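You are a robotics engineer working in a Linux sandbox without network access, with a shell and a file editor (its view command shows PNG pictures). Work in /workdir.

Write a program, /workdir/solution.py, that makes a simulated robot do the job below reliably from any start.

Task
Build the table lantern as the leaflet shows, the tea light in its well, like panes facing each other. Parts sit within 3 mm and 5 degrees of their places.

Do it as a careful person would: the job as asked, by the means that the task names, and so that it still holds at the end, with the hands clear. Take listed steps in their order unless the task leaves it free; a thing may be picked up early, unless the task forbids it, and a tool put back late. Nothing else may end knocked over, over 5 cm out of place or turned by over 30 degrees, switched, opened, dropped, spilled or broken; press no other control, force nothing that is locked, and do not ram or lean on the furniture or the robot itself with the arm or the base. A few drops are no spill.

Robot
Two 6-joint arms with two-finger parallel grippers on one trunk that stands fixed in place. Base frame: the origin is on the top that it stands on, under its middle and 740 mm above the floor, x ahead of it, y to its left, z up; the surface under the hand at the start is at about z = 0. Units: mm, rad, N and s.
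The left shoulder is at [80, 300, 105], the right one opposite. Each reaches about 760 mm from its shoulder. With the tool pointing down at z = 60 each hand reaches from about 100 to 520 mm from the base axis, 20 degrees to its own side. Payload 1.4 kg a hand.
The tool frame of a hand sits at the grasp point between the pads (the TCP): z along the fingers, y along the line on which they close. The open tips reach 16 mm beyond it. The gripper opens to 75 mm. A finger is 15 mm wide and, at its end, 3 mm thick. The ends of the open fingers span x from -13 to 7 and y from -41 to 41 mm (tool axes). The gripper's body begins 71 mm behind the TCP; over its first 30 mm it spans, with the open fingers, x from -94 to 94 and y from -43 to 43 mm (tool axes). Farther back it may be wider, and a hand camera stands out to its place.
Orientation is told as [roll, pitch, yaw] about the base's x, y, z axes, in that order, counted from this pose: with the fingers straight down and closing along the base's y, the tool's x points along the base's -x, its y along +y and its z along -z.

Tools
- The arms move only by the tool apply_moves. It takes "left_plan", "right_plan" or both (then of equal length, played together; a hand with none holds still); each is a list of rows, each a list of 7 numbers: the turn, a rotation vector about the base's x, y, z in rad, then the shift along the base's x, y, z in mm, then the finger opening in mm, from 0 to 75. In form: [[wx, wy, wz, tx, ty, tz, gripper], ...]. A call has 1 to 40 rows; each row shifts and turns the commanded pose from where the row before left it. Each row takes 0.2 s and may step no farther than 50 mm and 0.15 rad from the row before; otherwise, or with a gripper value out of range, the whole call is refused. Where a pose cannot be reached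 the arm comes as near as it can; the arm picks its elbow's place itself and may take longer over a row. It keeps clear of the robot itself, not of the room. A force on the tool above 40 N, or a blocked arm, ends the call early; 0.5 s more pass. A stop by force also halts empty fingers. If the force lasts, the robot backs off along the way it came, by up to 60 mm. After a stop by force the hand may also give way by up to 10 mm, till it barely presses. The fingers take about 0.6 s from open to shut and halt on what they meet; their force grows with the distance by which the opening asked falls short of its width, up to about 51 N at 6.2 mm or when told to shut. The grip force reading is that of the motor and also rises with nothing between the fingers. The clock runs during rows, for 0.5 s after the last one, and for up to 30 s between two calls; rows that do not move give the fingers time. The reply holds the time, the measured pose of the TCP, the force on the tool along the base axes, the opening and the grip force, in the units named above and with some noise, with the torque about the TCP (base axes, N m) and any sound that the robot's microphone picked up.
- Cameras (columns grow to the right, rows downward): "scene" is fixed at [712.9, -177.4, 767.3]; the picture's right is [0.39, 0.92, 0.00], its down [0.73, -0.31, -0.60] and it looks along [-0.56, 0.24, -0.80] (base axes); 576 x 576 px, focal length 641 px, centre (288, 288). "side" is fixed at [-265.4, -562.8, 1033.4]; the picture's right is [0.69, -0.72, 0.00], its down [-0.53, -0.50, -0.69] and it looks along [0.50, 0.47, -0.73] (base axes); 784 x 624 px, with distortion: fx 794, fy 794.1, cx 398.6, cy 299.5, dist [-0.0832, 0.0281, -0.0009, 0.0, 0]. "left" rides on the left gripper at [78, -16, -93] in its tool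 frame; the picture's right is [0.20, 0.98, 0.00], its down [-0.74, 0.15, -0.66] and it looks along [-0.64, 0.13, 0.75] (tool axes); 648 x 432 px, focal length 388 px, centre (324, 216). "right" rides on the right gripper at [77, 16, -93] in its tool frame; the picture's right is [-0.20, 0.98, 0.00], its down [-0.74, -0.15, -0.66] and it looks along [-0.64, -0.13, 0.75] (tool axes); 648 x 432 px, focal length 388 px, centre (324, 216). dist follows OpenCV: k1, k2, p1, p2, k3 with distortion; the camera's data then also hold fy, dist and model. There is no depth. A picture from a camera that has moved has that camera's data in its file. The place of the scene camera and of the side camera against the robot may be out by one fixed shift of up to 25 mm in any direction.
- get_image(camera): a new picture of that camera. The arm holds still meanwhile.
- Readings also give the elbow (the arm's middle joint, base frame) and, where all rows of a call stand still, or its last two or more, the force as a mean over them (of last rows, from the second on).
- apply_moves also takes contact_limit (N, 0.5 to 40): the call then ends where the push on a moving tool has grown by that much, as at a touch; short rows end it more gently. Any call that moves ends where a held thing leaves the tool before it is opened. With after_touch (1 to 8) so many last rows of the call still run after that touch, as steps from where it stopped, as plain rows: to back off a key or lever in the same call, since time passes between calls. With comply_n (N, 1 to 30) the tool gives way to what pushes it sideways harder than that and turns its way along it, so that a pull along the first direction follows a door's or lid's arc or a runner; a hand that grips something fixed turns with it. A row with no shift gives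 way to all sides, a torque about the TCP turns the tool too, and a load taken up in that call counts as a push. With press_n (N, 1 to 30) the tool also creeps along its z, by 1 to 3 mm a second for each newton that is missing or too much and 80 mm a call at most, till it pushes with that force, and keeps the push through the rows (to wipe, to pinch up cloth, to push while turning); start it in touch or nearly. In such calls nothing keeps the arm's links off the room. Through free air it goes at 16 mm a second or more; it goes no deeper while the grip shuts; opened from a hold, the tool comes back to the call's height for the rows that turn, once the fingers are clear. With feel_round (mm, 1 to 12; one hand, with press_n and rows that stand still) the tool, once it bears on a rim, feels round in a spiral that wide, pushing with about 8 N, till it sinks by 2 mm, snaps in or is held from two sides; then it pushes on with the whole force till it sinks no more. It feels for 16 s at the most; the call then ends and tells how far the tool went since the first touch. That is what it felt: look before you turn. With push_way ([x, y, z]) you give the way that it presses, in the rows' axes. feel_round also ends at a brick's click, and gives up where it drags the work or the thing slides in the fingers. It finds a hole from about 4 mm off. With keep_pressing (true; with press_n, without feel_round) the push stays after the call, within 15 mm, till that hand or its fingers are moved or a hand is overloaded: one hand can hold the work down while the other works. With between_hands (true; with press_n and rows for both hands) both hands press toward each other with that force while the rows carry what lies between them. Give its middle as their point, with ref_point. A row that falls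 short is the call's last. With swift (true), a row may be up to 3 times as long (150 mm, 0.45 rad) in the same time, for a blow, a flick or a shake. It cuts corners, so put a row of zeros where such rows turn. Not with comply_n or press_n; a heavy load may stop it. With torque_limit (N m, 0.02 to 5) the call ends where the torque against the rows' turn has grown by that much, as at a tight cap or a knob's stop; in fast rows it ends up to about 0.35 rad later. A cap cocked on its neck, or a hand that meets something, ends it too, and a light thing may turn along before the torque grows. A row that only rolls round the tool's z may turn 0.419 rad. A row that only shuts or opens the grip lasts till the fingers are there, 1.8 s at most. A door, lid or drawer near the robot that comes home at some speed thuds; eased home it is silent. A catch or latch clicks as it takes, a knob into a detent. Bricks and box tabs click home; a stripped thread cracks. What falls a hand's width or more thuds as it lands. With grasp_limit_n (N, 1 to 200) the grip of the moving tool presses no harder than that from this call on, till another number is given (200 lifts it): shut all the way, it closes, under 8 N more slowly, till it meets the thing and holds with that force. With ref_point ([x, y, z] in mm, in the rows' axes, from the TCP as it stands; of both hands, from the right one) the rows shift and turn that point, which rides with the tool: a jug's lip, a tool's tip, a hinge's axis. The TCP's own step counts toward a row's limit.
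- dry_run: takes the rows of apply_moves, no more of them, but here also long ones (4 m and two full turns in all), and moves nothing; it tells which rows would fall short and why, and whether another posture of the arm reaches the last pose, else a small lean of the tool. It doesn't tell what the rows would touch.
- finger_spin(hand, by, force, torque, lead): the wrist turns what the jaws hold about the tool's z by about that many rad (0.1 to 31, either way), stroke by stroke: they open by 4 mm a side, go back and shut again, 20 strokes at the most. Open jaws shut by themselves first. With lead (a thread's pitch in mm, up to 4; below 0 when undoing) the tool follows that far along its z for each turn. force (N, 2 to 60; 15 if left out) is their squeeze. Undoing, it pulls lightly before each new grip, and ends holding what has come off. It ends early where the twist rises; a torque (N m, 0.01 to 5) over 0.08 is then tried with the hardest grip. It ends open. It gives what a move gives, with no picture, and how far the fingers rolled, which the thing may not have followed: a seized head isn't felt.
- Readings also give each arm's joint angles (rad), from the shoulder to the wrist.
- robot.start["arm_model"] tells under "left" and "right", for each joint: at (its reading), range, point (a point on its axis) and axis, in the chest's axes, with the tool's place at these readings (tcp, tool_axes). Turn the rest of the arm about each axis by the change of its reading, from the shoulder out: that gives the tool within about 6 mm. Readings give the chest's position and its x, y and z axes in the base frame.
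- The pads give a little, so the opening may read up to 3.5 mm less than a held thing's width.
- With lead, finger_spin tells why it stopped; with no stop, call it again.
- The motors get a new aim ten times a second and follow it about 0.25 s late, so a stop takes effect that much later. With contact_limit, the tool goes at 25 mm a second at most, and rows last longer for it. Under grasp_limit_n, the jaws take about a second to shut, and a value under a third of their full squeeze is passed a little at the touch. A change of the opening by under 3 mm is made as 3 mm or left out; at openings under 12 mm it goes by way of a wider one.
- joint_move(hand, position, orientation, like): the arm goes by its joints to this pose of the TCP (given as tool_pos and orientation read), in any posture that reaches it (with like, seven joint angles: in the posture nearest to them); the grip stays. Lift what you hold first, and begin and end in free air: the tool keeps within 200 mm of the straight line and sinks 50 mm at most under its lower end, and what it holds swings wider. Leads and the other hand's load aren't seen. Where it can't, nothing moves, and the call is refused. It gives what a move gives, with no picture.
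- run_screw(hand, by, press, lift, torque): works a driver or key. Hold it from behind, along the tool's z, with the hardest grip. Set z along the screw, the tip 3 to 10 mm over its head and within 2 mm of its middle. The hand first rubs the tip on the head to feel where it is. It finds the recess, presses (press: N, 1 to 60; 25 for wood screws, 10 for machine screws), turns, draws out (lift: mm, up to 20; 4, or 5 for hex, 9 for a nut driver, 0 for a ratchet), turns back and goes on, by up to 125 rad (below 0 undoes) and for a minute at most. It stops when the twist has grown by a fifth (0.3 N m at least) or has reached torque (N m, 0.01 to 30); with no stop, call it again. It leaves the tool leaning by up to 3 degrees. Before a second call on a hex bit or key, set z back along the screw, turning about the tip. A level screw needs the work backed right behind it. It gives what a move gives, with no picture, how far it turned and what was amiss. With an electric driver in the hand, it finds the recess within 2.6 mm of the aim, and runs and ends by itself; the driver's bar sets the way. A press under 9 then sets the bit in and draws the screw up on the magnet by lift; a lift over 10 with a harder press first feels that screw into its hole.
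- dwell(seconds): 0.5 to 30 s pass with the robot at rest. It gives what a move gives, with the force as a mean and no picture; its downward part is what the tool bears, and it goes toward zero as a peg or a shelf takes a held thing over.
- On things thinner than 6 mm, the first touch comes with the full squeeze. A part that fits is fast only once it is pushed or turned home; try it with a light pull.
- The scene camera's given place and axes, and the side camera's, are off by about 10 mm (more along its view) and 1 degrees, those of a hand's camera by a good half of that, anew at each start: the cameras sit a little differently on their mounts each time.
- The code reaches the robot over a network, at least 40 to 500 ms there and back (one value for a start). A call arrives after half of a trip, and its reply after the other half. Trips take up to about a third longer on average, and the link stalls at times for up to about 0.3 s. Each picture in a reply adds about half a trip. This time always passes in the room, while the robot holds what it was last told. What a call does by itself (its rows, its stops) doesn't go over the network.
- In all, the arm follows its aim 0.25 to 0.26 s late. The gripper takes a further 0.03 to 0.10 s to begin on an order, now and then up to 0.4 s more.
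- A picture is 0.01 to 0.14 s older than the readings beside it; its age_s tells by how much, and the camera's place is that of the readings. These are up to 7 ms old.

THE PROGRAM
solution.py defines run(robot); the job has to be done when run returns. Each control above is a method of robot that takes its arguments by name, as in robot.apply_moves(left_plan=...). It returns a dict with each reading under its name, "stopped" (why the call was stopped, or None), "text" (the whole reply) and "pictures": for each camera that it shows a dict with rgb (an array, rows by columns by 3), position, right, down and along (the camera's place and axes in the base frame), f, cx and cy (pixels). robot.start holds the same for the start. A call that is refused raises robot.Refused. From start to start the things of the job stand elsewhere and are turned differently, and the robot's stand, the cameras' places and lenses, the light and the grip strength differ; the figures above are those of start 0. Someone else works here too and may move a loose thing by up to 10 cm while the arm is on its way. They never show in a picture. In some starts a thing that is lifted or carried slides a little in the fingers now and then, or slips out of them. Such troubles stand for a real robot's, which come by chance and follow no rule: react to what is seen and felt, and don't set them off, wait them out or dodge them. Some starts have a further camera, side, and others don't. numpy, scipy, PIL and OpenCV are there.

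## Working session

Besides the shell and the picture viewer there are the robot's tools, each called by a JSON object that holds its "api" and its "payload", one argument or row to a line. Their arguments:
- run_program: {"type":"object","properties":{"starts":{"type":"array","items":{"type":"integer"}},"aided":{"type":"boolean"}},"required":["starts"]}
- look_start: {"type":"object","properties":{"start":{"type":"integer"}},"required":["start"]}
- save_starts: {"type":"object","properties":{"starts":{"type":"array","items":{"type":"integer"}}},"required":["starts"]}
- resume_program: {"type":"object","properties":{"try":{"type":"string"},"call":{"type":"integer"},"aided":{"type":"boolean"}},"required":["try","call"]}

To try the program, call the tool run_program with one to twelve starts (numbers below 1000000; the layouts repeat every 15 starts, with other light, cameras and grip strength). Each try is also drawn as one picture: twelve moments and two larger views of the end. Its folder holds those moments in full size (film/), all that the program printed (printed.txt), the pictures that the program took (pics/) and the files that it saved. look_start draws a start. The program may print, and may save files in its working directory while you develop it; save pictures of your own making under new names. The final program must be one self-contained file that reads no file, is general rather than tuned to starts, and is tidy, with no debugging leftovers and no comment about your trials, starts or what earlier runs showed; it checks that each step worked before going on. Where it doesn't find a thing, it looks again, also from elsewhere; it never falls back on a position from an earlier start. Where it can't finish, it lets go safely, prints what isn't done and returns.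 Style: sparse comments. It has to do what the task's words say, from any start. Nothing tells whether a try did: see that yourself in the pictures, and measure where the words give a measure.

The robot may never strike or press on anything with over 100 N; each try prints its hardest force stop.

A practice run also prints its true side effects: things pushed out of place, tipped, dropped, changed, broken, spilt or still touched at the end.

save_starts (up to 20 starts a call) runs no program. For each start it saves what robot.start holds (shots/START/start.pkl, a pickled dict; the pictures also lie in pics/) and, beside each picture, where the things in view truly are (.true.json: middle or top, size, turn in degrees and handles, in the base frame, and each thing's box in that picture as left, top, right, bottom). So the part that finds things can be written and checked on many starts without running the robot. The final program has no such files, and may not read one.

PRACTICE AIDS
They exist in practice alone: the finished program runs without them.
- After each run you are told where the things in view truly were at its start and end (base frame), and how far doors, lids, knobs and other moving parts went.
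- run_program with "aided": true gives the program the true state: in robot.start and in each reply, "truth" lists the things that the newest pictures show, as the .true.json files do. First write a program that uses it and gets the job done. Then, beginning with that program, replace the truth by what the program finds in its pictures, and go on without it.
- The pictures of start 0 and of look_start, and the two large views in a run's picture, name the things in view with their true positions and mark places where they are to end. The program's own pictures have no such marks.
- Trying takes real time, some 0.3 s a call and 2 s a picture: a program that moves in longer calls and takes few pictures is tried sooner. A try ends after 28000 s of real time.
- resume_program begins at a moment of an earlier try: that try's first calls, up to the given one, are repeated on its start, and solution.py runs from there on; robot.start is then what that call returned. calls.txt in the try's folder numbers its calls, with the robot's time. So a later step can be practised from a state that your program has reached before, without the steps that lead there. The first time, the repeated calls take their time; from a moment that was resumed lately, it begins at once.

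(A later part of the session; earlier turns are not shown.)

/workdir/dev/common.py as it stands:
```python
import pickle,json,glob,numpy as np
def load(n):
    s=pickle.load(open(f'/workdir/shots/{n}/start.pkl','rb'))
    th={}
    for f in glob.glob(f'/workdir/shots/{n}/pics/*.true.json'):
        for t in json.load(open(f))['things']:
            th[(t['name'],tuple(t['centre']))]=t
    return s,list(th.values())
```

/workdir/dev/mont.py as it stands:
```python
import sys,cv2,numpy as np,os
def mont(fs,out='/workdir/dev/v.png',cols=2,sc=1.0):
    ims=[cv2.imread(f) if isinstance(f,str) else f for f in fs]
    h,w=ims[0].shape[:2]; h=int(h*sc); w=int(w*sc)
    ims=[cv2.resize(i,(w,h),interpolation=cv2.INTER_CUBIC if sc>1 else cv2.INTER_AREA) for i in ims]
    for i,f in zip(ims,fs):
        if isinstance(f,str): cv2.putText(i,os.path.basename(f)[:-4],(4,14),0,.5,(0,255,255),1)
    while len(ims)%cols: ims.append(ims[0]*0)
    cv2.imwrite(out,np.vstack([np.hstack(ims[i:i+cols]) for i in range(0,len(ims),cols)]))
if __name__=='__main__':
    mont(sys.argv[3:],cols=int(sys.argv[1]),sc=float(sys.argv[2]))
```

```bash
cd /workdir/dev && cat src/j_build.py src/k_build.py; cat debug.py p6.py res.sh lg.sh build.sh
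```

```text
# ---------------------------------------------------------------- planning holds

BACK = place(z=-48)
HAND_OVER = 0.8
SLIDES = (0, 5, 10, 16, 24, 34)


def apart(first, second):
    return (cdist(first[:, :3], second[:, :3]) - first[:, 3:] - second[:, 3]).min()


class Planner(World):
    def merits(self, arm, part, T, grasps, height, lows=(0,)):
        """For each lowest height, turn and grasp: how well the arm holds the part from there up, above pose T."""
        tools = T @ part.kind.turns[:, None] @ grasps
        merit = np.full((len(lows), *tools.shape[:2]), -np.inf)
        space = self.space(arm, part.kind.opening, but=part, alone=True)
        space.hand = np.vstack([space.hand, arm.gripper(part.kind.width)])
        for k, low in enumerate(lows):
            stages = [place(z=z) @ tools for z in (low, (low + height) / 2, height)]
            Q = arm.solve(np.array(stages + [stages[0] @ BACK]))
            room = np.minimum(arm.chain.room(Q).min(0), 0.3)
            ease = -0.06 / np.maximum(room, 1e-3) - low / 15
            for index in zip(*np.nonzero((room > 0.01) & (merit.max(0) < ease - 0.25))):
                clear = space.clearance(Q[:, *index], fingers=9).min()
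                if clear > 4:
                    merit[k, *index] = ease[index] - 4 / (min(clear, 20) - 3)
        return merit

    def seat_merits(self, arm, part, seat, grasps):
        """Where a post is in the fingers' way, a pane may slide down the last of its grooves by itself."""
        lows = SLIDES if seat.mouth > SLIDES[-1] else (0,)
        return self.merits(arm, part, seat.pose(), grasps, seat.mouth + HOVER, lows)

    def choose(self, part, seat):
        """The arm and the grasp to take a part with."""
        kind, plans = part.kind, []
        for arm in self.arms:
            merit = self.merits(arm, part, part.pose(), kind.grasps, max(LIFT, part.seat.way_out(part)))[0] - kind.costs
            usable = np.isfinite(merit.max(0))
            if usable.any():
                holds = kind.turns[merit.argmax(0)] @ kind.grasps
                plans.append((*self.plan(arm, part, holds[usable], merit.max(0)[usable], seat)[:2], arm))
        merit, grip, arm = max(plans, key=lambda plan: plan[0], default=(-np.inf, None, None))
        if merit == -np.inf:
            raise Failed(f"no hold takes the {kind.name} to its seat")
        return arm, grip

    def plan(self, arm, part, holds, merits, seat):
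        """The best way to the seat from one of the holds: its merit, the hold, and the hand-over if it takes one."""
        kind, taker = part.kind, self.other(arm)
        direct = merits + self.seat_merits(arm, part, seat, holds).max((0, 1))
        if direct.max() < merits.max() - HAND_OVER - 0.5:
            onward = self.seat_merits(taker, part, seat, kind.grasps).max((0, 1)) - kind.costs - HAND_OVER
            grips = [(onward[g], turn @ kind.grasps[g]) for g in np.argsort(-onward)[:70] for turn in kind.turns]
            giving = carry(holds, arm.gripper(kind.opening))
            pairs = []
            for merit, grip in grips:
                taking = carry(grip, taker.gripper(kind.opening))
                for h in np.flatnonzero(merits + merit > direct.max()):
                    if (gap := apart(giving[h], taking)) > 8:
                        pairs.append((merits[h] + merit - 6 / min(gap, 25), holds[h], grip))
            for merit, hold, grip in sorted(pairs, key=lambda pair: -pair[0])[:60:3]:
                if merit > direct.max() and (q := self.meeting(arm, part, hold, grip)) is not None:
                    return merit, hold, (q, grip)
        return direct.max(), holds[direct.argmax()], None

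    def meeting(self, giver, part, hold, grip):
        """Joint angles at which to offer a part to the other hand, or None."""
        kind, taker, count = part.kind, self.other(giver), 6000
        axes = tool_axes(*RNG.uniform([-2.5, 0, -1.5], [2.5, 1.5, 1.5], (count, 3)).T)
        tools = pose(axes, RNG.uniform([170, -100, 150], [400, 100, 320], (count, 3)))
        Q = [arm.solve(np.array([T, T @ BACK])) for arm, T in ((giver, tools), (taker, tools @ inv(hold) @ grip))]
        room = np.minimum(giver.chain.room(Q[0]), taker.chain.room(Q[1])).min(0)
        spaces = [self.space(arm, kind.opening, but=part, alone=True) for arm in (giver, taker)]
        spaces[0].hand = np.vstack([spaces[0].hand, carry(inv(hold), kind.shape.balls)])
        for k in np.argsort(-room)[:min(60, (room > 0.12).sum())]:
            links = [self.balls(space.arm, q[:, k], space.hand[:2]) for space, q in zip(spaces, Q)]
            if min(apart(*links), *(space.clearance(q[:, k]).min() for space, q in zip(spaces, Q))) > MARGIN + 5:
                return Q[0][0, k]
        return None


# ---------------------------------------------------------------- building

IN_FINGERS = spread((0.5, 6, 0.5), (4, 0.3, 5))
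PADS_KNOW = np.linalg.inv(spread((0.5, 90, 0.5), (100, 0.3, 100)))
IN_SEAT = spread((2.5, 2.5, 1.5), (3, 3, 4))
IN_SOCKET = spread((0.08, 0.08, 1.2), (0.2, 0.2, 0.2))
TRIES = 7
STEPS = [(LIGHT, WELL_DEPTH, [place(z=BASE_TOP - WELL_DEPTH)]),
         (POST, TENON, [place(*corner * PITCH, BASE_TOP - TENON) for corner in CORNERS]),
         (STAR, POST_LENGTH - TENON, [place(0, y, BASE_TOP) for y in (-PITCH, PITCH)]),
         (HEART, POST_LENGTH - TENON, [place(x, 0, BASE_TOP, np.pi / 2) for x in (-PITCH, PITCH)]),
         (FRAME, TENON, [place(z=SHOULDER)]),
         (ROOF, PLUG, [place(z=SHOULDER + FRAME_HEIGHT - PLUG)])]


class Builder(Planner):
    def holder(self, part):
        return next((arm for arm in self.arms if part.parent is arm.hand), None)

    def make_way(self, arm, Q):
        """Parks the other arm if it is where this one is going."""
        other = self.other(arm)
        if apart(self.balls(arm, Q, self.hand(arm)), self.balls(other, other.q, self.hand(other))) < 2 * MARGIN:
            self.park(other)

    def reach(self, arm, target, eyes, watch):
        """Takes the hand to a pose that goes with a part, with a halt on the way to see that nothing has moved."""
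        for short in (130, 0):
            goal = target()
            self.space(arm).travel(arm.solve(goal), short)
            for eye in eyes:
                self.look(eye, watch)
            if any(part.missing() for part in watch if part) or norm(between(goal, target())[3:]) > 12:
                raise Failed("something isn't where it was")

    def take(self, arm, part, grip):
        """Shuts the fingers on a part."""
        kind = part.kind
        arm.fingers(kind.opening)
        self.reach(arm, lambda: part.pose() @ grip @ BACK, [arm], [part])
        goal = part.pose() @ grip
        arm.glide(goal @ place(z=-16))
        self.look(arm, [part])
        if part.missing() or norm(between(goal, part.pose() @ grip)[3:]) > 8:
            arm.glide(arm.hand.pose() @ BACK)
            raise Failed(f"the {kind.name} isn't where it was")
        for _ in range(5):
            arm.glide(part.pose() @ grip, 4)
            if (np.abs(between(part.pose() @ grip, arm.hand.pose())[3:]) < (1.2, 0.6, 1)).all():
                break
        arm.relax()
        arm.fingers(0.0, grasp_limit_n=kind.force)
        if not kind.fills(arm.gap):
            arm.fingers(min(max(kind.opening, arm.gap + 12), OPEN))
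            arm.glide(arm.hand.pose() @ BACK)
            self.look(arm, [part])
            raise Failed(f"the fingers missed the {kind.name}")
        part.root().offset.loosen(part.root().unrest * 0.1 ** 2)
        part.move_to(arm.hand)
        part.unrest = in_axes(IN_FINGERS, part.offset.value)
        part.offset.loosen(in_axes(spread((3, 1.5, 3), (1, 2, 1)), part.offset.value))
        # The pads square and centre the part between them.
        held, H = part.seen_from(arm.hand)
        self.belief.fuse(adjoint(held) @ H, PADS_KNOW, -PADS_KNOW @ between(place(), held @ grip))

    def check_hold(self, arm, part):
        if not part.kind.fills(arm.gap):
            raise Failed(f"the {part.kind.name} has left the fingers")
        part.offset.loosen(part.unrest * 0.05 ** 2)
        self.look(arm, [part])
        if part.lost:
            raise Failed(f"the {part.kind.name} has shifted in the fingers")

    def lift(self, arm, part, seat):
        """Draws a part straight out of a seat, if it is in it."""
        for _ in range(3):
            if seat.offset_of(part)[0] < 40 and seat.way_out(part) > 8:
                arm.glide(place(z=seat.way_out(part)) @ arm.hand.pose(), 5)
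                self.check_hold(arm, part)

    def hand_over(self, giver, part, q, grip):
        taker = self.other(giver)
        self.make_way(giver, q)
        self.space(giver).travel(q)
        self.check_hold(giver, part)
        self.take(taker, part, grip)
        giver.fingers(part.kind.opening)
        giver.glide(giver.hand.pose() @ BACK)
        self.check_hold(taker, part)
        return taker

    def square_posts(self, touched=False):
        """A post gives way while it is touched, and stands square on its shoulders again afterwards."""
        for post in self.parts:
            if post.kind is POST and post.done:
                post.offset.reset(post.seat.offset, IN_SOCKET + touched * spread((0.6, 0.6, 1), 0))

    def insert(self, arm, part, seat, low):
        """Lines the part up over its seat and lowers it to a height; where it catches, lifts it and tries anew."""
        eye, mouth = self.other(arm), seat.mouth

        def steer(height, aside):
            arm.glide(place(*aside, height) @ seat.pose() @ inv(part.offset.value), 4)
            return seat.offset_of(part)

        def watch():
            self.square_posts(seat.offset_of(part)[1] < mouth and part.kind in (STAR, HEART, FRAME))
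            self.look(eye, [seat.body, part])
            self.check_hold(arm, part)
            if seat.body and seat.body.lost or seat.offset_of(part)[0] > 20:
                raise Failed(f"the {part.kind.name} isn't over its seat")
            return seat.offset_of(part)

        start = mouth + 3.5
        for attempt in range(8):
            aside = RNG.normal(0, 0.15 * attempt, 2)
            for k in range(8):
                miss, height = steer(start, aside)
                if k in (0, 2):
                    miss, height = watch()
                if k and miss < 0.9 + norm(aside) and abs(height - start) < 2:
                    break
            stalls = 0
            while stalls < 2 and height > (low + 1.5 if low else -0.5):
                step = 5 if height > mouth - 22 else np.clip((height - low) / 2, 5, 18)
                before, height = height, steer(max(height - step, low or -2.0), aside * (height > mouth - 14))[1]
                stalls = stalls + 1 if before - height < 0.7 else 0
            seat.jolt(0.1)
            arm.unsettle(0.3)
            height = watch()[1]
            if height < low + (max(2.5, 0.3 * mouth) if attempt else 1.8):
                return
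            start = min(height + 8 + 2 * attempt, mouth + 3.5)
        raise Failed(f"the {part.kind.name} doesn't go in")

    def release(self, arm, part, seat):
        arm.relax()
        arm.fingers(part.kind.opening)
        self.leave(part, seat)
        arm.glide(arm.hand.pose() @ BACK)
        self.square_posts()

    def leave(self, part, seat):
        """The part is out of the fingers, and sinks into this seat."""
        part.move_to(seat.body)
        part.seat, part.unrest = seat, IN_SEAT
        part.offset.loosen(IN_SEAT * 0.2 ** 2 + spread(0, UP * seat.offset_of(part)[1]))
        part.offset.value[2, 3] = seat.offset[2, 3]
        seat.jolt(0.05)

    def deliver(self, arm, part, seat):
        kind = part.kind
        meeting = self.plan(arm, part, inv(part.offset.value)[None], np.zeros(1), seat)[2]
        if meeting:
            arm = self.hand_over(arm, part, *meeting)
        eye, grip = self.other(arm), inv(part.offset.value)
        merit = self.seat_merits(arm, part, seat, grip)
        if merit.max() == -np.inf:
            raise BadHold(f"the {kind.name} can't be seated as it is held")
        slide, turn, _ = np.unravel_index(merit.argmax(), merit.shape)
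        seat = Seat(seat.body, seat.offset @ kind.turns[turn], seat.mouth)
        stages = [place(z=z) @ seat.pose() for z in (0, seat.mouth, seat.mouth + HOVER)]
        Q = arm.solve(stages @ grip)
        self.make_way(arm, Q)
        self.reach(arm, lambda: place(z=seat.mouth + HOVER) @ seat.pose() @ inv(part.offset.value),
                   [eye, arm], [seat.body, part])
        foot = apply(stages[1], lattice(kind.shape.points.max(0) * [1, 1, 0] + [0, 0, 6], 25) + UP * 7)
        blockers = self.blockers(part) + arm_blockers(arm, Q[1], arm.gap)
        eye.fingers(OPEN)
        self.view(eye, foot, 200, 30, (stages[1] - arm.camera.pose())[:3, 3], blockers,
                  [self.balls(arm, Q, self.hand(arm)) + [0, 0, 0, 10]])
        for camera in (eye, arm):
            self.look(camera, [seat.body, part])
        self.insert(arm, part, seat, SLIDES[slide])
        self.release(arm, part, seat)
        for camera in (arm, eye):
            self.look(camera, [part])

    def seated(self, part):
        """Whether the part sits in its place in the lantern; in doubt, it is looked at from elsewhere."""
        for arm in self.arms:
            if part.seat.body is not self.base or not part.missing() and part.seat.holds(part):
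                break
            part.offset.loosen(IN_SEAT * 0.3 ** 2)
            self.scan(arm, part.middle(), [part])
        return part.seat.body is self.base and not part.missing() and part.seat.holds(part)

    def fill(self, part, seat):
        """Takes a part from wherever it is to its seat."""
        self.find([part, self.base])
        if not part.held():
            if self.seated(part):
                return
            arm, grip = self.choose(part, seat)
            tool = part.pose() @ grip
            self.make_way(arm, arm.solve(np.array([tool, place(z=part.seat.way_out(part) + 60) @ tool])))
            self.take(arm, part, grip)
        for through in (part.seat, seat):
            self.lift(self.holder(part), part, through)
        try:
            if not part.kind.is_firm(inv(part.offset.value)):
                raise BadHold(f"the {part.kind.name} hangs by its edge")
            self.deliver(self.holder(part), part, seat)
        except BadHold:
            self.deliver(self.holder(part), part, part.seat)
            raise
        if not self.seated(part):
            raise Failed(f"the {part.kind.name} isn't seated")

    def recover(self, part, seat):
        """A part that has left the fingers is looked for below where it was."""
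        arm = self.holder(part)
        if arm:
            with contextlib.suppress(Failed):
                arm.relax()
            if not part.kind.fills(arm.gap):
                below = min(part.seat, seat, key=lambda seat: norm((seat.pose() - part.pose())[:2, 3]))
                if norm((below.pose() - part.pose())[:2, 3]) > 15:
                    below = Seat(None, place(*part.middle()[:2]), 0)
                self.leave(part, below)
                part.lost = True
                with contextlib.suppress(Failed):
                    arm.fingers(part.kind.opening)
                    arm.glide(arm.hand.pose() @ BACK)

    def pair_up(self):
        """Each part with its seat, in the leaflet's order: near parts first, into the far seats."""
        for kind, mouth, offsets in STEPS:
            parts = [part for part in self.parts if part.kind is kind]
            foot = min((arm.chain.foot for arm in self.arms), key=lambda foot: norm(foot - parts[0].middle()))
            seats = [Seat(self.base, offset, mouth) for offset in offsets]
            yield from zip(sorted(parts, key=lambda part: norm(part.middle() - foot)),
                           sorted(seats, key=lambda seat: -norm(seat.pose()[:3, 3] - foot)))

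    def build(self):
        self.survey()
        jobs, failures = dict(self.pair_up()), []
        while part := next((part for part in jobs if not part.done), None):
            try:
                self.fill(part, jobs[part])
                part.done = True
                self.square_posts()
            except Failed:
                self.recover(part, jobs[part])
                failures.append(part)
                if failures.count(part) == TRIES:
                    raise

    def finish(self):
        """Puts down what is still held, takes both hands away and tells what isn't done."""
        for part in self.parts:
            if arm := self.holder(part):
                with contextlib.suppress(Failed):
                    self.deliver(arm, part, part.seat)
        for arm in self.arms * 2:
            with contextlib.suppress(Failed):
                self.park(arm)
        left = [part.kind.name for part in self.parts if part.kind.width and not part.done]
        print("Not in place: " + ", ".join(left) if left else "The lantern is built.")


# ---- development only
import pickle, time, os, traceback
np.set_printoptions(precision=2, suppress=True, linewidth=220)
U6 = np.r_[[DEG] * 3, 1, 1, 1]
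TN = {'lantern base': 'base', 'top frame': 'top frame', 'lantern roof': 'roof', 'post holder': 'post holder', 'pane holder': 'pane holder', 'battery tea light': 'tea light', 'grooved post': 'post', 'star pane': 'star pane', 'heart pane': 'heart pane'}
class DBG:
    jobs = None; n = 0; calls = 0; clock = 0; truth = None; t0 = time.time(); f = None; world = None
def log(*a):
    if DBG.f is None: DBG.f = open('log.txt', 'w'); os.makedirs('ov', exist_ok=True)
    print('[%d %.0fs]' % (DBG.calls, DBG.clock), *a, file=DBG.f, flush=True)
class Tap:
    def __init__(s, robot): s.robot = robot; s.start = robot.start; s.Refused = robot.Refused
    def __getattr__(s, name):
        def f(**kw):
            r = getattr(s.robot, name)(**kw); DBG.calls += 1; DBG.clock = r.get('clock', DBG.clock); DBG.last = r
            if name == 'get_image':
                DBG.truth = r.get('truth'); os.makedirs('st', exist_ok=True)
                pickle.dump({k: dict(p, truth=DBG.truth, rgb=cv2.imencode('.png', np.asarray(p['rgb']))[1]) for k, p in r['pictures'].items()}, open('st/p%03d.pkl' % DBG.calls, 'wb'))
            else:
                odd = {k: v for k, v in r.items() if not k.startswith(('left_', 'right_', 'chest')) and 'joints allow' not in k and k not in ('clock', 'text', 'pictures', 'truth') and v}
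                if odd: log('REPLY', odd)
            return r
        return f
def wrap(cls, name, after=None, before=None):
    g = getattr(cls, name)
    def f(self, *a, **k):
        c = before(self, *a, **k) if before else None
        try: r = g(self, *a, **k)
        except Failed as e:
            if not hasattr(e, 'told'): e.told = 1; log('  FAILED in', name, e)
            raise
        if after: after(self, r, c, *a, **k)
        return r
    setattr(cls, name, f)
def _vinit(v, r, c, *a): v.ms = {}; v.notes = []; DBG.view = v
wrap(View, '__init__', _vinit)
wrap(View, 'match', lambda v, r, c, part, *a: v.ms.__setitem__(part, r))
def _fuse0(v, body, m):
    v.ms[body] = m; T, H = body.seen_from(v.arm.camera); d = between(T, m.T)
    S = H @ v.belief.cov @ H.T + spread(.06, .12); chi = d @ np.linalg.solve(np.eye(6) + m.info @ S, m.info @ d)
    nm = body.kind.name[:6] if hasattr(body, 'kind') else 'fingers'
    v.notes.append('%s %.2f/%d' % (nm, m.share, m.size) + (' chi%d %s' % (chi, (d / U6).round(1)) if chi > 20 else ''))
wrap(View, 'fuse', None, _fuse0)
def _look(w, r, c, arm, wary=()):
    v = DBG.view; pic = v.picture; sc = 2
    im = cv2.resize(np.clip(255 * (pic.rgb[..., ::-1] / 255) ** .8, 0, 255).astype('uint8'), None, fx=sc, fy=sc, interpolation=cv2.INTER_CUBIC)
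    for m in v.ms.values():
        if not hasattr(m, 'edges'): continue
        e = m.edges
        for u, a, l, f in zip(pic.project(apply(m.T, e.P)), e.along, e.length, m.fit):
            q = [tuple((((u + s * a * min(l, 30) * .25) + .5) * sc * 16 - 8).astype(int).tolist()) for s in (-1, 1)]
            cv2.line(im, *q, (0, 255, 0) if f > .4 else (255, 255, 0) if f > .15 else (0, 0, 255), 1, cv2.LINE_AA, 4)
    bad = ['!%s %.2f/%d' % (p.kind.name[:6], m.share, m.size) for p, m in v.ms.items() if hasattr(p, 'kind') and m.size > 6 and m.share < .55]
    log('look', arm.side, '; '.join(v.notes + bad), 'LOST:' * any(p.lost for p in w.parts), *[p.kind.name for p in w.parts if p.lost])
    cv2.imwrite('ov/%03d.jpg' % DBG.calls, im)
wrap(World, 'look', _look)
def _trav0(s, goal, *a): return time.time(), DBG.clock
wrap(Space, 'travel', lambda s, r, c, goal, *a: log('travel', s.arm.side, s.arm.hand.pose()[:3, 3].round(), 'q', goal, 'rt %.1f dt %.1f' % (time.time() - c[0], DBG.clock - c[1])), _trav0)
wrap(World, 'view')
def _gl(arm, r, c, goal, *a, **k):
    T = arm.hand.pose(); log('  glide', arm.side, 'z %.1f' % T[2, 3], 'err', (T - goal)[:3, 3].round(1), (rotvec(T[:3, :3] @ goal[:3, :3].T) / DEG).round(1), 'lead', (arm.lead() * 1000).round(), 'F', DBG.last.get(arm.side + '_force'), 'gap', arm.gap)
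wrap(Arm, 'glide', _gl)
wrap(Arm, 'fingers', lambda arm, r, c, o, **k: log('fingers', arm.side, o, '->', arm.gap, DBG.last.get(arm.side + '_grasp_force'), 'moved', (arm.hand.pose() - c[0])[:3, 3].round(1)) if c[1] != DBG.calls else 0, lambda arm, *a, **k: (arm.hand.pose(), DBG.calls))
def dump(w):
    for p in w.parts:
        T = p.pose(); H = p.slope(); log('   ', p.kind.name, p.middle().round(1), 'yaw %.1f tilt %.1f' % (yaw_of(T) / DEG, tilt_of(T) / DEG), 'lost' * bool(p.lost))
    for a in w.arms: log('   ', a.side, (a.joints.value.reshape(4, 6) / DEG).round(2).tolist(), between(place(*a.chain.foot), a.stand.pose()) / U6)
def state(w):
    bodies = w.parts + [a.hand for a in w.arms]
    return dict(cov=w.belief.cov.copy(), values=[u.value.copy() for u in w.belief.unknowns], far=w.far_side, jobs=DBG.jobs, floor=w.floor,
        parts=[(p.kind.name, bodies.index(p.parent) if p.parent else None, {k: v if k != 'seat' else (v.body and bodies.index(v.body), v.offset, v.mouth) for k, v in vars(p).items() if k not in ('kind', 'parent', 'belief', 'offset')}) for p in w.parts],
        arms=[{k: v for k, v in vars(a).items() if isinstance(v, (np.ndarray, float, int))} for a in w.arms])
def restore(w, s):
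    bodies = w.parts + [a.hand for a in w.arms]; kinds = {k.name: k for k in globals().values() if isinstance(k, Kind)}
    w.belief.cov = s['cov'].copy(); w.far_side = s['far']; DBG.jobs = s['jobs']; w.floor = s['floor']
    for u, v in zip(w.belief.unknowns, s['values']): u.value = v
    for p, (k, i, d) in zip(w.parts, s['parts']): p.kind = kinds[k]; p.parent = None if i is None else bodies[i]; vars(p).update(d); p.seat = Seat(p.seat[0] and bodies[p.seat[0]], *p.seat[1:])
    for a, d in zip(w.arms, s['arms']): vars(a).update(d)
def _save(w, *a, **k):
    os.makedirs('st', exist_ok=True); pickle.dump(state(w), open('st/%03d.pkl' % (DBG.calls + 1), 'wb'))
wrap(World, 'look', None, _save)
def _ch(w, r, c, part, seat):
    arm, g = r; T = part.pose() @ g
    log('CHOOSE', part.kind.name, arm.side, 'pad', apply(g, PAD).round(), 'lean %.0f' % (np.arccos(-T[2, 2]) / DEG), 'seat', seat.offset[:3, 3], 'rt %.1f' % (time.time() - c))
wrap(Planner, 'choose', _ch, lambda *a: time.time())
wrap(Builder, 'check_hold', lambda w, r, c, arm, part: log('  hold: pad', apply(inv(part.offset.value), PAD).round(1), 'up in tool', (np.arcsin(part.offset.value[:2, 2]) / DEG).round(1)))
wrap(Builder, 'insert', lambda w, r, c, arm, part, seat, low: log('INSERTED', np.round(seat.offset_of(part), 1), 'low', low))
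def _del(w, r, c, arm, part, seat): log('DELIVERED', part.kind.name, (between(part.seat.turned_like(part), part.pose()) / U6).round(1), 'BACK' * (seat.body is not w.base))
wrap(Builder, 'deliver', _del)
wrap(Builder, 'fill')
wrap(Builder, 'hand_over', None, lambda w, a, p, q, g: log('HANDOVER', q, apply(g, PAD).round()))
wrap(Builder, 'recover', lambda w, r, c, p, s: log('RECOVER', p.kind.name, 'held' * p.held(), 'lost' * bool(p.lost), truths(p.kind.name[-4:])))
def resumed(robot, run, call):
    import glob
    r, _, s = str(run).partition('.'); d = glob.glob('/workdir/runs/%03d_start%s' % (int(r), s or '*'))[0]
    tap = Tap(robot); tap.start = pickle.load(open(d + '/start.pkl', 'rb')); pickle.dump(tap.start, open('start.pkl', 'wb'))
    w = Builder(tap); restore(w, pickle.load(open(d + '/st/%03d.pkl' % (call + 1), 'rb'))); DBG.calls = call
    return w
def truths(*names):
    return [(t['name'][:9], t['centre'], t['yaw'], t['tilt']) for t in DBG.truth or [] if any(n in t['name'] for n in names)]
_pair = Builder.pair_up
def _pair_up(w):
    DBG.jobs = DBG.jobs or [(w.parts.index(p), s.offset, s.mouth) for p, s in _pair(w)]
    return [(w.parts[i], Seat(w.base, T, m)) for i, T, m in DBG.jobs]
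Builder.pair_up = _pair_up
def play(w):
    for step in (w.build, w.finish):
        try: step()
        except Exception: log(traceback.format_exc()); print(traceback.format_exc().splitlines()[-1])
    dump(w); print('rt %.0f' % (time.time() - DBG.t0))
def run(robot):
    pickle.dump(robot.start, open('start.pkl', 'wb'))
    play(Builder(Tap(robot)))
#!/bin/bash
# res.sh run.start call : call+1 must be a look
cd /workdir/dev; printf "def run(robot):\n    w = resumed(robot, '$1', $2); w.survey = lambda: 0; play(w)\n" > p7.py; ./build.sh debug.py p7.py
#!/bin/bash
# lg.sh run[.start] [from-call] [to-call] [grep -v pattern]
r=${1%.*}; s='*'; [[ $1 == *.* ]] && s=start${1#*.}
f=$(ls -d /workdir/runs/$(printf %03d $r)_$s | head -1)/log.txt
awk -v a=${2:-0} -v b=${3:-99999} '{ if (match($0,/^\[[0-9]+/)) c=substr($0,2,RLENGTH-1)+0; if (c>=a && c<=b) print }' $f | grep -v '^\[.*s\]     ' | grep -v '^    ' | grep -Ev "${4:-zzzz}" | sed 's/  */ /g; s/\[ /[/g; s/\. / /g; s/\.\]/]/g' | cut -c1-${W:-230}
#!/bin/bash
cd /workdir/dev; cat src/[a-z]_*.py > lib.py; cat lib.py "$@" > ../solution.py; python3 -m py_compile ../solution.py
```

```bash
cd /workdir/dev && ls ../runs/020_start1 | head -20; W=200 ./lg.sh 20.1 0 9999 'look|glide|travel|\] fingers|hold:|stops so far' | tail -50
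```

```text
calls.txt
film
film.png
log.txt
ov
pics
printed.txt
solution.py
st
start.pkl
[231 329s] DELIVERED post [-0.1 0.2 -0.2 -0.1 -0.4 0 ] 
[231 329s] CHOOSE star pane right pad [5 0 95] lean 36 seat [0 -52 20] rt 0.3
[248 361s] FAILED in deliver something isn't where it was
[249 363s] RECOVER star pane held [('star pane', [408.0, -182.0, 64.0], 0.0, 0), ('heart pan', [408.0, -227.0, 64.0], 0.0, 0), ('star pane', [405.0, -101.0, 205.0], 42.0, 3), ('heart pan', [408.0, -31
[276 394s] INSERTED [0.8 -0.1] low 0
[281 400s] DELIVERED star pane [4.9 -0.1 0.1 0.8 0.7 0.1] BACK
[281 400s] FAILED in fill the star pane hangs by its edge
[281 400s] RECOVER star pane [('star pane', [408.0, -182.0, 64.0], 0.0, 0), ('heart pan', [408.0, -227.0, 64.0], 0.0, 0), ('star pane', [408.0, -276.0, 64.0], 0.0, 5), ('heart pan', [408.0, -313.0, 64
[281 400s] CHOOSE star pane right pad [5 0 95] lean 36 seat [0 -52 20] rt 0.2
[330 465s] INSERTED [0.5 -0 ] low 0
[335 470s] DELIVERED star pane [-0.2 -0 0.2 0.7 -0.2 -0.1] 
[335 470s] CHOOSE star pane right pad [16 0 89] lean 36 seat [0 52 20] rt 1.7
[386 538s] INSERTED [0.7 0.1] low 0
[391 544s] DELIVERED star pane [-0.2 0 -0.1 0.2 0.1 -0 ] 
[391 544s] CHOOSE heart pane right pad [-32 0 81] lean 60 seat [52 0 20] rt 2.3
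[406 568s] HANDOVER [0.8 -0.37 1.81 0.67 0.05 -0.99] [-5 0 95]
[458 640s] INSERTED [0.6 0.2] low 0
[463 645s] DELIVERED heart pane [-0.6 -0.2 0.2 -0.3 -1.2 0.1] 
[463 645s] CHOOSE heart pane right pad [-32 0 81] lean 60 seat [-52 0 20] rt 2.2
[478 671s] HANDOVER [0.7 -0.41 1.69 0.78 -0.07 -1.12] [-5 0 89]
[528 750s] INSERTED [0.8 0.4] low 0
[533 756s] DELIVERED heart pane [-0.5 0.1 0.2 -0.6 -0.2 0.2] 
[533 756s] CHOOSE top frame left pad [-0 -53 10] lean 19 seat [0 0 130] rt 0.1
[558 802s] RECOVER top frame held [('top frame', [298.0, 25.0, 154.0], -35.0, 8)]
[558 802s] HANDOVER [-0.63 -0.02 1.2 0.97 0.02 -0.3 ] [53 18 12]
[624 891s] INSERTED [1.1 0.6] low 0
[629 897s] DELIVERED top frame [-0 0.1 -0.1 -0.5 0.9 -0 ] 
[629 897s] CHOOSE roof left pad [-0 0 46] lean 26 seat [0 0 138] rt 0.1
[646 937s] FAILED in check_hold the roof has shifted in the fingers
[647 939s] RECOVER roof held lost [('lantern r', [101.0, -128.0, 35.0], -103.0, 9)]
[651 949s] FAILED in fill can't find the roof
[652 951s] RECOVER roof held lost [('lantern r', [96.0, -134.0, 36.0], -105.0, 14)]
[656 956s] FAILED in fill can't find the roof
[657 958s] RECOVER roof held lost [('lantern r', [94.0, -132.0, 48.0], -104.0, 21)]
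[661 963s] FAILED in fill can't find the roof
[662 964s] RECOVER roof held lost [('lantern r', [95.0, -130.0, 51.0], -104.0, 22)]
[666 970s] FAILED in fill can't find the roof
[667 972s] RECOVER roof held lost [('lantern r', [95.0, -130.0, 51.0], -104.0, 22)]
[671 976s] FAILED in fill can't find the roof
[672 978s] RECOVER roof held lost [('lantern r', [95.0, -130.0, 51.0], -104.0, 22)]
[676 984s] FAILED in fill can't find the roof
[677 985s] RECOVER roof held lost [('lantern r', [95.0, -130.0, 51.0], -104.0, 22)]
[677 985s] Traceback (most recent call last):
 File "solution.py", line 1805, in play
 File "solution.py", line 1676, in build
 File "solution.py", line 1725, in f
 File "solution.py", line 1626, in fill
 File "solution.py", line 1351, in find
<run_path>.Failed: can't find the roof
```

```bash
cd /workdir/dev && cat off.py feas.py ed.py; head -5 ../runs/020_start1/calls.txt | cut -c1-300
```

```text
exec(open('/workdir/dev/lib.py').read())
import os,sys,json,glob
os.makedirs('/tmp/off',exist_ok=True);sys.path.insert(0,'/workdir/dev');os.chdir('/tmp/off')
exec(open('/workdir/dev/debug.py').read())
from mont import mont
from common import load
def log(*a): print(*a)
os.makedirs('ov',exist_ok=True)
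def rundir(n):
    r,_,s=str(n).partition('.');return glob.glob('/workdir/runs/%03d_start%s'%(int(r),s or '*'))[0]
def picdata(run,call):
    d=rundir(run);calls=[l for l in open(d+'/calls.txt')]
    return pickle.load(open(d+'/st/p%03d.pkl'%call,'rb'))
class Fake:
    Refused=Exception
    def __init__(s,start): s.start=start
    def get_image(s,camera): return {'pictures':s.pics}
def world(run,call):
    d=rundir(run);r=Fake(pickle.load(open(d+'/start.pkl','rb')));w=Builder(r);restore(w,pickle.load(open(d+'/st/%03d.pkl'%call,'rb')))
    f=d+'/st/p%03d.pkl'%call
    if os.path.exists(f):
        r.pics=pickle.load(open(f,'rb'))
        for k,p in r.pics.items(): p['rgb']=cv2.imdecode(p['rgb'],1); w.eye=w.arms[HANDS.index(k)]
    return w
def zoom(w,v,part,centre,half,lines=(),size=420):
    T=inv(v.arm.camera.pose())@part.pose();pic=v.picture;C=apply(T,centre);c=pic.project(C);k=size/2/(half*pic.f/C[2])
    M=np.array([[k,0,size/2-k*c[0]],[0,k,size/2-k*c[1]]])
    im=cv2.warpAffine(np.clip(255*(pic.rgb[...,::-1]/255)**.8,0,255).astype('uint8'),M,(size,size),flags=cv2.INTER_CUBIC)
    for L,col in zip(lines,[(0,255,0),(255,0,0),(0,0,255),(255,255,0),(255,0,255)]):
        for u in pic.project(apply(T,L))*k+M[:,2]: cv2.circle(im,tuple((u*16).astype(int).tolist()),14,col,-1,cv2.LINE_AA,4)
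    return im
exec(open('/workdir/dev/off.py').read())
def truth_world(n):
    start,truth=load(n);w=Builder(Fake(start));w.floor=-50.
    for a in w.arms:
        x,y,_=a.chain.foot;a.q=a.solve(pose(tool_axes(np.sign(y)*.4,.4),[x+290,1.4*y,240]))
    for t in truth:
        k=TN.get(t['name'])
        for p in w.parts[:6]:
            if p.kind.name==k:
                p.offset.value=place(*t['centre'][:2],0,(t['yaw']+90)*DEG);p.lost=False
    for t in truth:
        if t['name'] in('star pane','heart pane'):
            min(w.parts[10:],key=lambda p:norm(p.middle()-t['centre'])).kind=STAR if 'star' in t['name'] else HEART
    w.find([])
    return w
if __name__=='__main__':
  log=lambda *a:0
  for n in map(int,sys.argv[1:]):
    w=truth_world(n);out=[];t0=time.time()
    def fill(part,seat):
        try:
            arm,grip=w.choose(part,seat);m=w.seat_merits(arm,part,seat,grip).max()
            d=lambda g:'%d,%d/%d'%(apply(g,PAD)[0]*np.sign(g[0,2]),apply(g,PAD)[2],np.arccos(-g[2,2])/DEG+.1)
            s='%s %s %s'%(part.kind.name[:3],arm.side[0],d(grip))
            _,_,mt=w.plan(arm,part,grip[None],np.zeros(1),seat)
            if mt:
                q,grip=mt;s+=' >> '+d(grip);arm=w.other(arm)
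            m=w.seat_merits(arm,part,seat,grip)
            out.append(s+' %.1f'%m.max()+' DROP%d'%SLIDES[m.max((1,2)).argmax()]*bool(m.max((1,2)).argmax()))
        except Failed as e: out.append('**FAIL '+part.kind.name)
        part.parent=w.base;part.offset.value=part.seat=seat
    w.fill=fill;w.survey=lambda:0;w.park=lambda a:0
    w.build();print(n,'%.0fs'%(time.time()-t0),' | '.join(out),flush=True)
def sub(f,a,b,n=1):
    p='/workdir/dev/'+(f if f.endswith('.py') else [x for x in __import__('glob').glob('src/%s_*.py'%f,root_dir='/workdir/dev')][0]);s=open(p).read()
    assert s.count(a)>=1 and (n==0 or s.count(a)==n),(f,a,s.count(a))
    open(p,'w').write(s.replace(a,b))
def cut(f,a,b,new):
    p='/workdir/dev/'+(f if f.endswith('.py') else [x for x in __import__('glob').glob('src/%s_*.py'%f,root_dir='/workdir/dev')][0]);s=open(p).read()
    i=s.index(a);j=s.index(b,i+1) if b else len(s)
    open(p,'w').write(s[:i]+new+s[j:])
1 1.9 s apply_moves
2 3.1 s apply_moves
3 5.6 s apply_moves
4 7.5 s apply_moves
5 8.7 s apply_moves
```

```bash
cd /workdir/dev && W=260 ./lg.sh 20.1 533 575 'stops so far' | cut -c1-260; grep -c REPLY ../runs/020_start1/log.txt; grep REPLY ../runs/020_start1/log.txt | cut -c1-300 | awk '{$1="";$2=""; print}' | sort | uniq -c
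```

```text
[533 756s] look right base 0.83/17; pane h 0.96/14; post 0.79/35; post 0.85/41; heart 0.68/14; heart 0.79/33; !post 0.44/10 
[533 756s] DELIVERED heart pane [-0.5 0.1 0.2 -0.6 -0.2 0.2] 
[533 756s] CHOOSE top frame left pad [-0 -53 10] lean 19 seat [0 0 130] rt 0.1
[534 759s] fingers left 50 -> 50.2 0.1 moved [-0.1 -0 1.2]
[535 762s] travel left [191 82 121] q [-0.99 -0.41 2.13 1.15 0.21 0.73] rt 2.2 dt 3.5
[536 762s] look left roof 0.89/50; base 0.91/35; post 0.81/51; post 0.68/11; post 0.67/66; star p 0.89/23 
[537 765s] travel left [154 134 65] q [-0.99 -0.41 2.13 1.15 0.21 0.73] rt 2.0 dt 2.8
[538 765s] look left roof 0.88/28; base 0.91/19; top fr 0.93/105; post 0.71/48; star p 0.90/9 
[539 768s] glide left z 34.0 err [1.2 0.9 -0.1] [0.1 -0 0.2] lead [-5 4 9 -4 -1 -7] F [1.1, 1.2, 1.4] gap 50.2
[540 768s] look left roof 0.82/29; base 0.93/14; top fr 0.93/122; post 0.68/22 
[541 770s] glide left z 19.0 err [-0.5 -0.6 -0 ] [0.2 0.1 0.3] lead [-1 2 9 -3 -1 2] F [0.9, 0.2, 1.9] gap 50.2
[543 772s] fingers left 0.0 -> 25.5 44.9 moved [0.1 -0 -0 ]
[544 774s] glide left z 41.3 err [0.8 1.1 -8.8] [0.7 0.2 -0.3] lead [-4 -27 -25 31 4 -7] F [-2.5, 0.4, -6.8] gap 25.5
[545 774s] look left roof 0.83/16; base 0.94/18; top fr 0.91/116; post 0.65/15; star p 0.85/13 
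[545 774s] hold: pad [-0.5 -52.9 9.5] up in tool [-16.1 -1.1]
[546 776s] glide left z 47.5 err [0.2 0.9 -3.5] [-0.2 -0.4 0 ] lead [5 -18 -28 29 7 4] F [-1.8, 1.8, -7.3] gap 25.5
[547 776s] look left roof 0.57/16; base 0.94/20; top fr 0.90/116 chi217 [-0.6 4 0.6 -1.3 -0.1 -0.6]; post 0.66/20; star p 0.88/16 
[547 776s] hold: pad [-0.2 -52.9 9.8] up in tool [-12.3 -1.4]
[548 782s] travel left [293 78 186] q [-0.69 0.4 0.86 1.66 -0.01 -0.08] rt 5.9 dt 5.5
[549 782s] look right pane h 0.95/14; top fr 0.62/36; base 0.84/17; post 0.82/35; post 0.88/41; heart 0.73/22; heart 0.78/34; !post 0.41/11 
[550 782s] look left post h 0.96/11; top fr 0.75/115; post 0.67/30; post 0.57/8; star p 0.88/9; heart 0.84/27; star p 0.80/27 
[552 794s] travel left [320 69 167] q [-0.67 0.92 0 2.28 0.06 -0.03] rt 15.4 dt 12.1
[553 794s] look right pane h 0.96/14; top fr 0.68/63; base 0.81/17; post 0.82/30; post 0.89/41; heart 0.64/7; heart 0.77/34 
[554 794s] look left post h 0.98/22; top fr 0.72/115; tea li 0.96/12; star p 0.70/21; heart 0.84/29; star p 0.87/12; !post 0.27/14; !heart 0.00/8 
[555 799s] travel right [251 -71 199] q [0.35 -0.35 2.02 0.72 -0.85 0.94] rt 11.9 dt 5.0
[556 799s] look right top fr 0.74/99; base 0.84/34; post 0.81/38; post 0.80/20; post 0.58/7; heart 0.62/37 
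[557 799s] look left post h 0.98/22; top fr 0.73/115; tea li 0.96/12; star p 0.72/21; heart 0.85/30; star p 0.87/12; !heart 0.00/8 
[557 799s] FAILED in glide the left arm can't reach that far
[558 802s] RECOVER top frame held [('top frame', [298.0, 25.0, 154.0], -35.0, 8)]
[558 802s] HANDOVER [-0.63 -0.02 1.2 0.97 0.02 -0.3 ] [53 18 12]
[559 806s] travel right [351 -416 239] q [-0.35 0.12 1 1.67 0.01 0.01] rt 9.8 dt 4.9
[560 810s] travel left [365 41 265] q [-0.63 -0.02 1.2 0.97 0.02 -0.3 ] rt 6.4 dt 3.8
[561 810s] look left top fr 0.69/119 
[561 810s] hold: pad [-0.9 -53.1 10.8] up in tool [-8.2 -0.3]
[562 812s] fingers right 50 -> 50.9 0.1 moved [-0.4 -0.7 0.1]
[563 818s] travel right [278 -63 341] q [1.17 -0.28 1.59 1 0.52 -0.74] rt 7.0 dt 5.7
[564 818s] look right post h 0.86/8; top fr 0.69/82 
[565 821s] travel right [267 -45 268] q [1.18 -0.28 1.59 1.01 0.52 -0.74] rt 2.0 dt 2.9
[566 821s] look right post h 0.86/11; post 0.61/9; post 0.60/6; heart 0.85/24 chi90 [8.6 -1.2 1.4 1.6 5.3 -1.9]; star p 0.74/9; !top fr 0.27/98; !post 0.39/20 
[567 823s] glide right z 252.8 err [0.3 1.1 0.9] [-0.4 -0.3 0.1] lead [-2 0 9 -5 -10 3] F [-1.5, -0.8, 1.0] gap 50.9
[568 823s] look right post h 0.97/8; post 0.57/6; post 0.68/14; heart 0.88/24; star p 0.77/11; !top fr 0.22/80 
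[569 826s] glide right z 240.9 err [-0.1 1.3 -2.3] [-0.3 0.2 0.1] lead [-4 0 9 -7 -13 -4] F [-1.7, 1.6, 2.5] gap 50.9
[570 827s] glide right z 241.0 err [0.6 0.7 -2.2] [-0.2 0.1 -0 ] lead [-4 -11 -0 1 -3 -2] F [-0.1, 1.9, -1.3] gap 50.9
[571 828s] glide right z 244.5 err [0.4 -0.5 1.3] [0.4 -0.2 -0 ] lead [-0 -5 -7 9 1 0] F [0.8, 2.1, 1.5] gap 50.9
[572 829s] glide right z 243.6 err [0.8 -1.1 0.4] [0 -0 -0.2] lead [1 6 -6 8 2 3] F [-2.0, -4.1, -3.1] gap 50.9
[573 830s] glide right z 242.2 err [1.1 0.3 -1 ] [-0.1 0 -0.1] lead [4 2 -1 -1 1 2] F [-1.9, -1.3, -0.5] gap 50.9
[575 832s] fingers right 0.0 -> 25.5 45.3 moved [0.1 0.2 -0.3]
16
      1   REPLY {'stopped': 'stopped in row 2 (left hand): the force on the tool passed its limit at 53 N (the readings are from after the stop); the commanded pose is now the measured one', 'stops so far': '1, the hardest at 53 N', 'stopped in row 2 (left hand)': 'the force on the tool passed its
      1   REPLY {'stopped': 'stopped in row 21 (left hand): the held thing left the tool; the commanded pose is now the measured one', 'stops so far': '1, the hardest at 53 N', 'stopped in row 21 (left hand)': 'the held thing left the tool; the commanded pose is now the measured one'}
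     14   REPLY {'stops so far': '1, the hardest at 53 N'}
```

```bash
cd /workdir && cat > solution.py <<'E'
def run(robot):
    print(robot.start['text'][:1500])
    print([k for k in robot.start])
E
sed -n 548,556p runs/020_start1/calls.txt; grep -rh "joints allow" runs/*/log.txt runs/*/printed.txt | cut -c1-400 | head -3
```

```text
548 782.0 s apply_moves
549 782.2 s get_image
550 782.9 s get_image
551 792.0 s apply_moves
552 794.1 s apply_moves
553 794.4 s get_image
554 795.0 s get_image
555 799.1 s apply_moves
556 799.4 s get_image
[1 2s] REPLY {"left joints allow a turn about the tool's z of": [2.094, -2.094]}
[2 3s] REPLY {"left joints allow a turn about the tool's z of": [2.094, -2.094]}
[3 5s] REPLY {"right joints allow a turn about the tool's z of": [2.094, -2.094]}
```

{"api": "resume_program", "payload": {
  "try": "020_start1",
  "call": 552,
  "aided": true
}}

```text
start 1: the program ran to its end; ended at 794 s after 0 calls; force stops 0; side effects: lantern frame is still touched; picture: runs/021_start1/film.png
truly, at the start (base frame, mm): lantern base middle [319.0, 12.0, 10.0], turned -120.0 degrees; grooved post middle [368.0, 243.0, 77.0], turned -96.0 degrees; grooved post middle [362.0, 180.0, 77.0], turned -96.0 degrees; grooved post middle [425.0, 173.0, 77.0], turned -96.0 degrees; grooved post middle [432.0, 237.0, 77.0], turned -96.0 degrees; star pane middle [408.0, -182.0, 64.0], turned 0.0 degrees; heart pane middle [408.0, -227.0, 64.0], turned 0.0 degrees; star pane middle [408.0, -274.0, 64.0], turned 0.0 degrees; heart pane middle [408.0, -316.0, 64.0], turned 0.0 degrees; battery tea light middle [177.0, -3.0, 19.0], turned -111.0 degrees; top frame middle [105.0, 122.0, 8.0], turned -95.0 degrees; lantern roof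 middle [128.0, -120.0, 28.0], turned -83.0 degrees; pane holder middle [408.0, -250.0, 12.0], turned -90.0 degrees; post holder middle [397.0, 208.0, 11.0], turned -96.0 degrees; leaflet middle [605.0, 2.0, 133.0], turned -92.0 degrees
truly, at the end (base frame, mm): lantern base middle [319.0, 12.0, 10.0], turned -120.0 degrees; grooved post middle [337.0, -59.0, 75.0], turned -120.0 degrees; grooved post middle [390.0, 31.0, 75.0], turned -118.0 degrees; grooved post middle [299.0, 84.0, 75.0], turned -120.0 degrees; grooved post middle [247.0, -7.0, 75.0], turned -120.0 degrees; star pane middle [273.0, 39.0, 74.0], turned 60.0 degrees; heart pane middle [292.0, -34.0, 74.0], turned 150.0 degrees; star pane middle [363.0, -14.0, 74.0], turned 60.0 degrees; heart pane middle [345.0, 57.0, 74.0], turned 150.0 degrees; battery tea light middle [318.0, 12.0, 34.0], turned -132.0 degrees; top frame middle [298.0, 25.0, 154.0], turned -35.0 degrees; lantern roof middle [128.0, -120.0, 28.0], turned -83.0 degrees; post holder middle [396.0, 208.0, 11.0], turned -96.0 degrees; pane holder middle [407.0, -250.0, 12.0], turned -90.0 degrees; leaflet middle [605.0, 2.0, 133.0], turned -92.0 degrees
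clock: 794.1
left_tool_pos: [330.0, 70.3, 167.3]
left_orientation: [-0.037, -0.073, -0.712]
left_force: [1.2, -2.0, 2.0]
left_wrist_torque: [0.11, -0.01, -0.04]
left_finger_gap: 25.5
left_grasp_force: 45.5
left_joint angles: [0.691, 0.464, 0.0, 1.07, 1.536, 1.534, -0.023]
left_elbow: [166.9, 212.1, 341.0]
right_tool_pos: [246.8, -149.3, 199.2]
right_orientation: [0.982, -0.287, 0.211]
right_force: [2.1, -1.9, 1.1]
right_wrist_torque: [-0.07, 0.04, -0.02]
right_finger_gap: 74.9
right_grasp_force: 0.2
right_joint angles: [0.082, -0.175, 0.0, 1.951, 1.276, 0.564, -0.234]
right_elbow: [34.1, -302.0, 364.9]
left joints allow a turn about the tool's z of: [2.094, -2.094]
chest position: [-0.0, 0.1, 104.8]
chest axes: [[1.0, 0.0, 0.0], [0.0, 1.0, 0.0], [0.0, 0.0, 1.0]]
['stopped', 'text', 'clock', 'left_tool_pos', 'left_orientation', 'left_force', 'left_wrist_torque', 'left_finger_gap', 'left_grasp_force', 'left_joint angles', 'left_elbow', 'right_tool_pos', 'right_orientation', 'right_force', 'right_wrist_torque', 'right_finger_gap', 'right_grasp_force', 'right_joint angles', 'right_elbow', "left joints allow a turn about the tool's z of", 'chest position', 'chest axes', 'truth', 'pictures', 'arm_model']
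```

```bash
cd /workdir/dev && W=200 ./lg.sh 20.1 575 648 'stops so far|look|right' | cut -c1-220
```

```text
[576 834s] fingers left 50 -> 50.5 0.1 moved [2.1 -0.8 6.9]
[577 836s] glide left z 279.6 err [-15.4 7 -15 ] [-0.3 -8.3 -0.1] lead [63 154 -262 219 94 -68] F [1.0, 0.5, -3.1] gap 50.5
[578 836s] hold: pad [53 17.1 10.9] up in tool [-53.8 -0 ]
[579 842s] travel left [335 426 223] q [0.37 0.07 1.04 1.62 -0.03 0.06] rt 6.4 dt 5.8
[586 850s] fingers left 75.0 -> 74.9 0.0 moved [0.4 0.2 0.4]
[587 856s] travel left [282 119 199] q [-0.53 -0.06 1.31 1.52 0.45 1.12] rt 5.4 dt 6.6
[592 859s] hold: pad [53.3 16.2 10 ] up in tool [-53.9 -0.1]
[596 862s] hold: pad [53.3 16.2 10.1] up in tool [-54 -0.1]
[607 873s] hold: pad [52.4 17.3 4.5] up in tool [-47.3 0 ]
[610 876s] hold: pad [53.1 16.5 10 ] up in tool [-53.9 -0.1]
[614 881s] hold: pad [53.2 16.3 10 ] up in tool [-53.9 -0.1]
[624 891s] hold: pad [53.2 16.5 10.1] up in tool [-54 -0.1]
[624 891s] INSERTED [1.1 0.6] low 0
[629 897s] DELIVERED top frame [-0 0.1 -0.1 -0.5 0.9 -0 ] 
[629 897s] CHOOSE roof left pad [-0 0 46] lean 26 seat [0 0 138] rt 0.1
[631 906s] fingers left 54 -> 54.0 0.0 moved [-1.1 -0.3 -0.2]
[632 910s] travel left [195 -28 154] q [-1.36 0.26 1.4 1.03 0.16 0.39] rt 2.0 dt 4.0
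[634 913s] travel left [111 -84 80] q [-1.37 0.26 1.4 1.03 0.16 0.39] rt 1.3 dt 3.2
[636 916s] glide left z 46.3 err [-9.6 10.4 -22 ] [-6.5 -1.3 -2.6] lead [28 129 -274 279 -24 -36] F [-0.5, 4.6, -1.9] gap 54.0
[638 919s] glide left z 43.5 err [-6.5 4 -10.4] [-8.5 -2.1 -2.7] lead [28 138 -257 289 -19 -43] F [-0.1, 4.3, 1.2] gap 54.0
[639 922s] glide left z 43.4 err [-7 -0.9 -10.5] [-9.7 -2.5 -2.9] lead [29 137 -265 322 -15 -43] F [-1.8, 3.5, 0.6] gap 54.0
[640 925s] glide left z 43.5 err [-7.2 -1.9 -10.4] [-9.5 -2.6 -3.1] lead [31 132 -257 316 -13 -46] F [-1.6, 5.0, 1.0] gap 54.0
[641 928s] glide left z 44.2 err [-8.2 -2.6 -9.7] [-10 -2.2 -3.4] lead [30 134 -260 322 -15 -48] F [0.1, 3.0, 1.9] gap 54.0
[642 932s] glide left z 43.4 err [-6.6 -1.1 -10.5] [-9.3 -2.3 -2.9] lead [28 131 -255 310 -16 -43] F [-0.9, 4.4, 0.9] gap 54.0
[644 935s] fingers left 0.0 -> 25.1 42.0 moved [-2.3 -6.6 8.6]
[645 937s] glide left z 55.8 err [-10.5 14.9 -26.9] [-5.3 -1.6 -3 ] lead [27 41 -243 286 -13 -30] F [-0.4, -0.1, -3.8] gap 24.3
[646 937s] FAILED in check_hold the roof has shifted in the fingers
[647 939s] RECOVER roof held lost [('lantern r', [101.0, -128.0, 35.0], -103.0, 9)]
```

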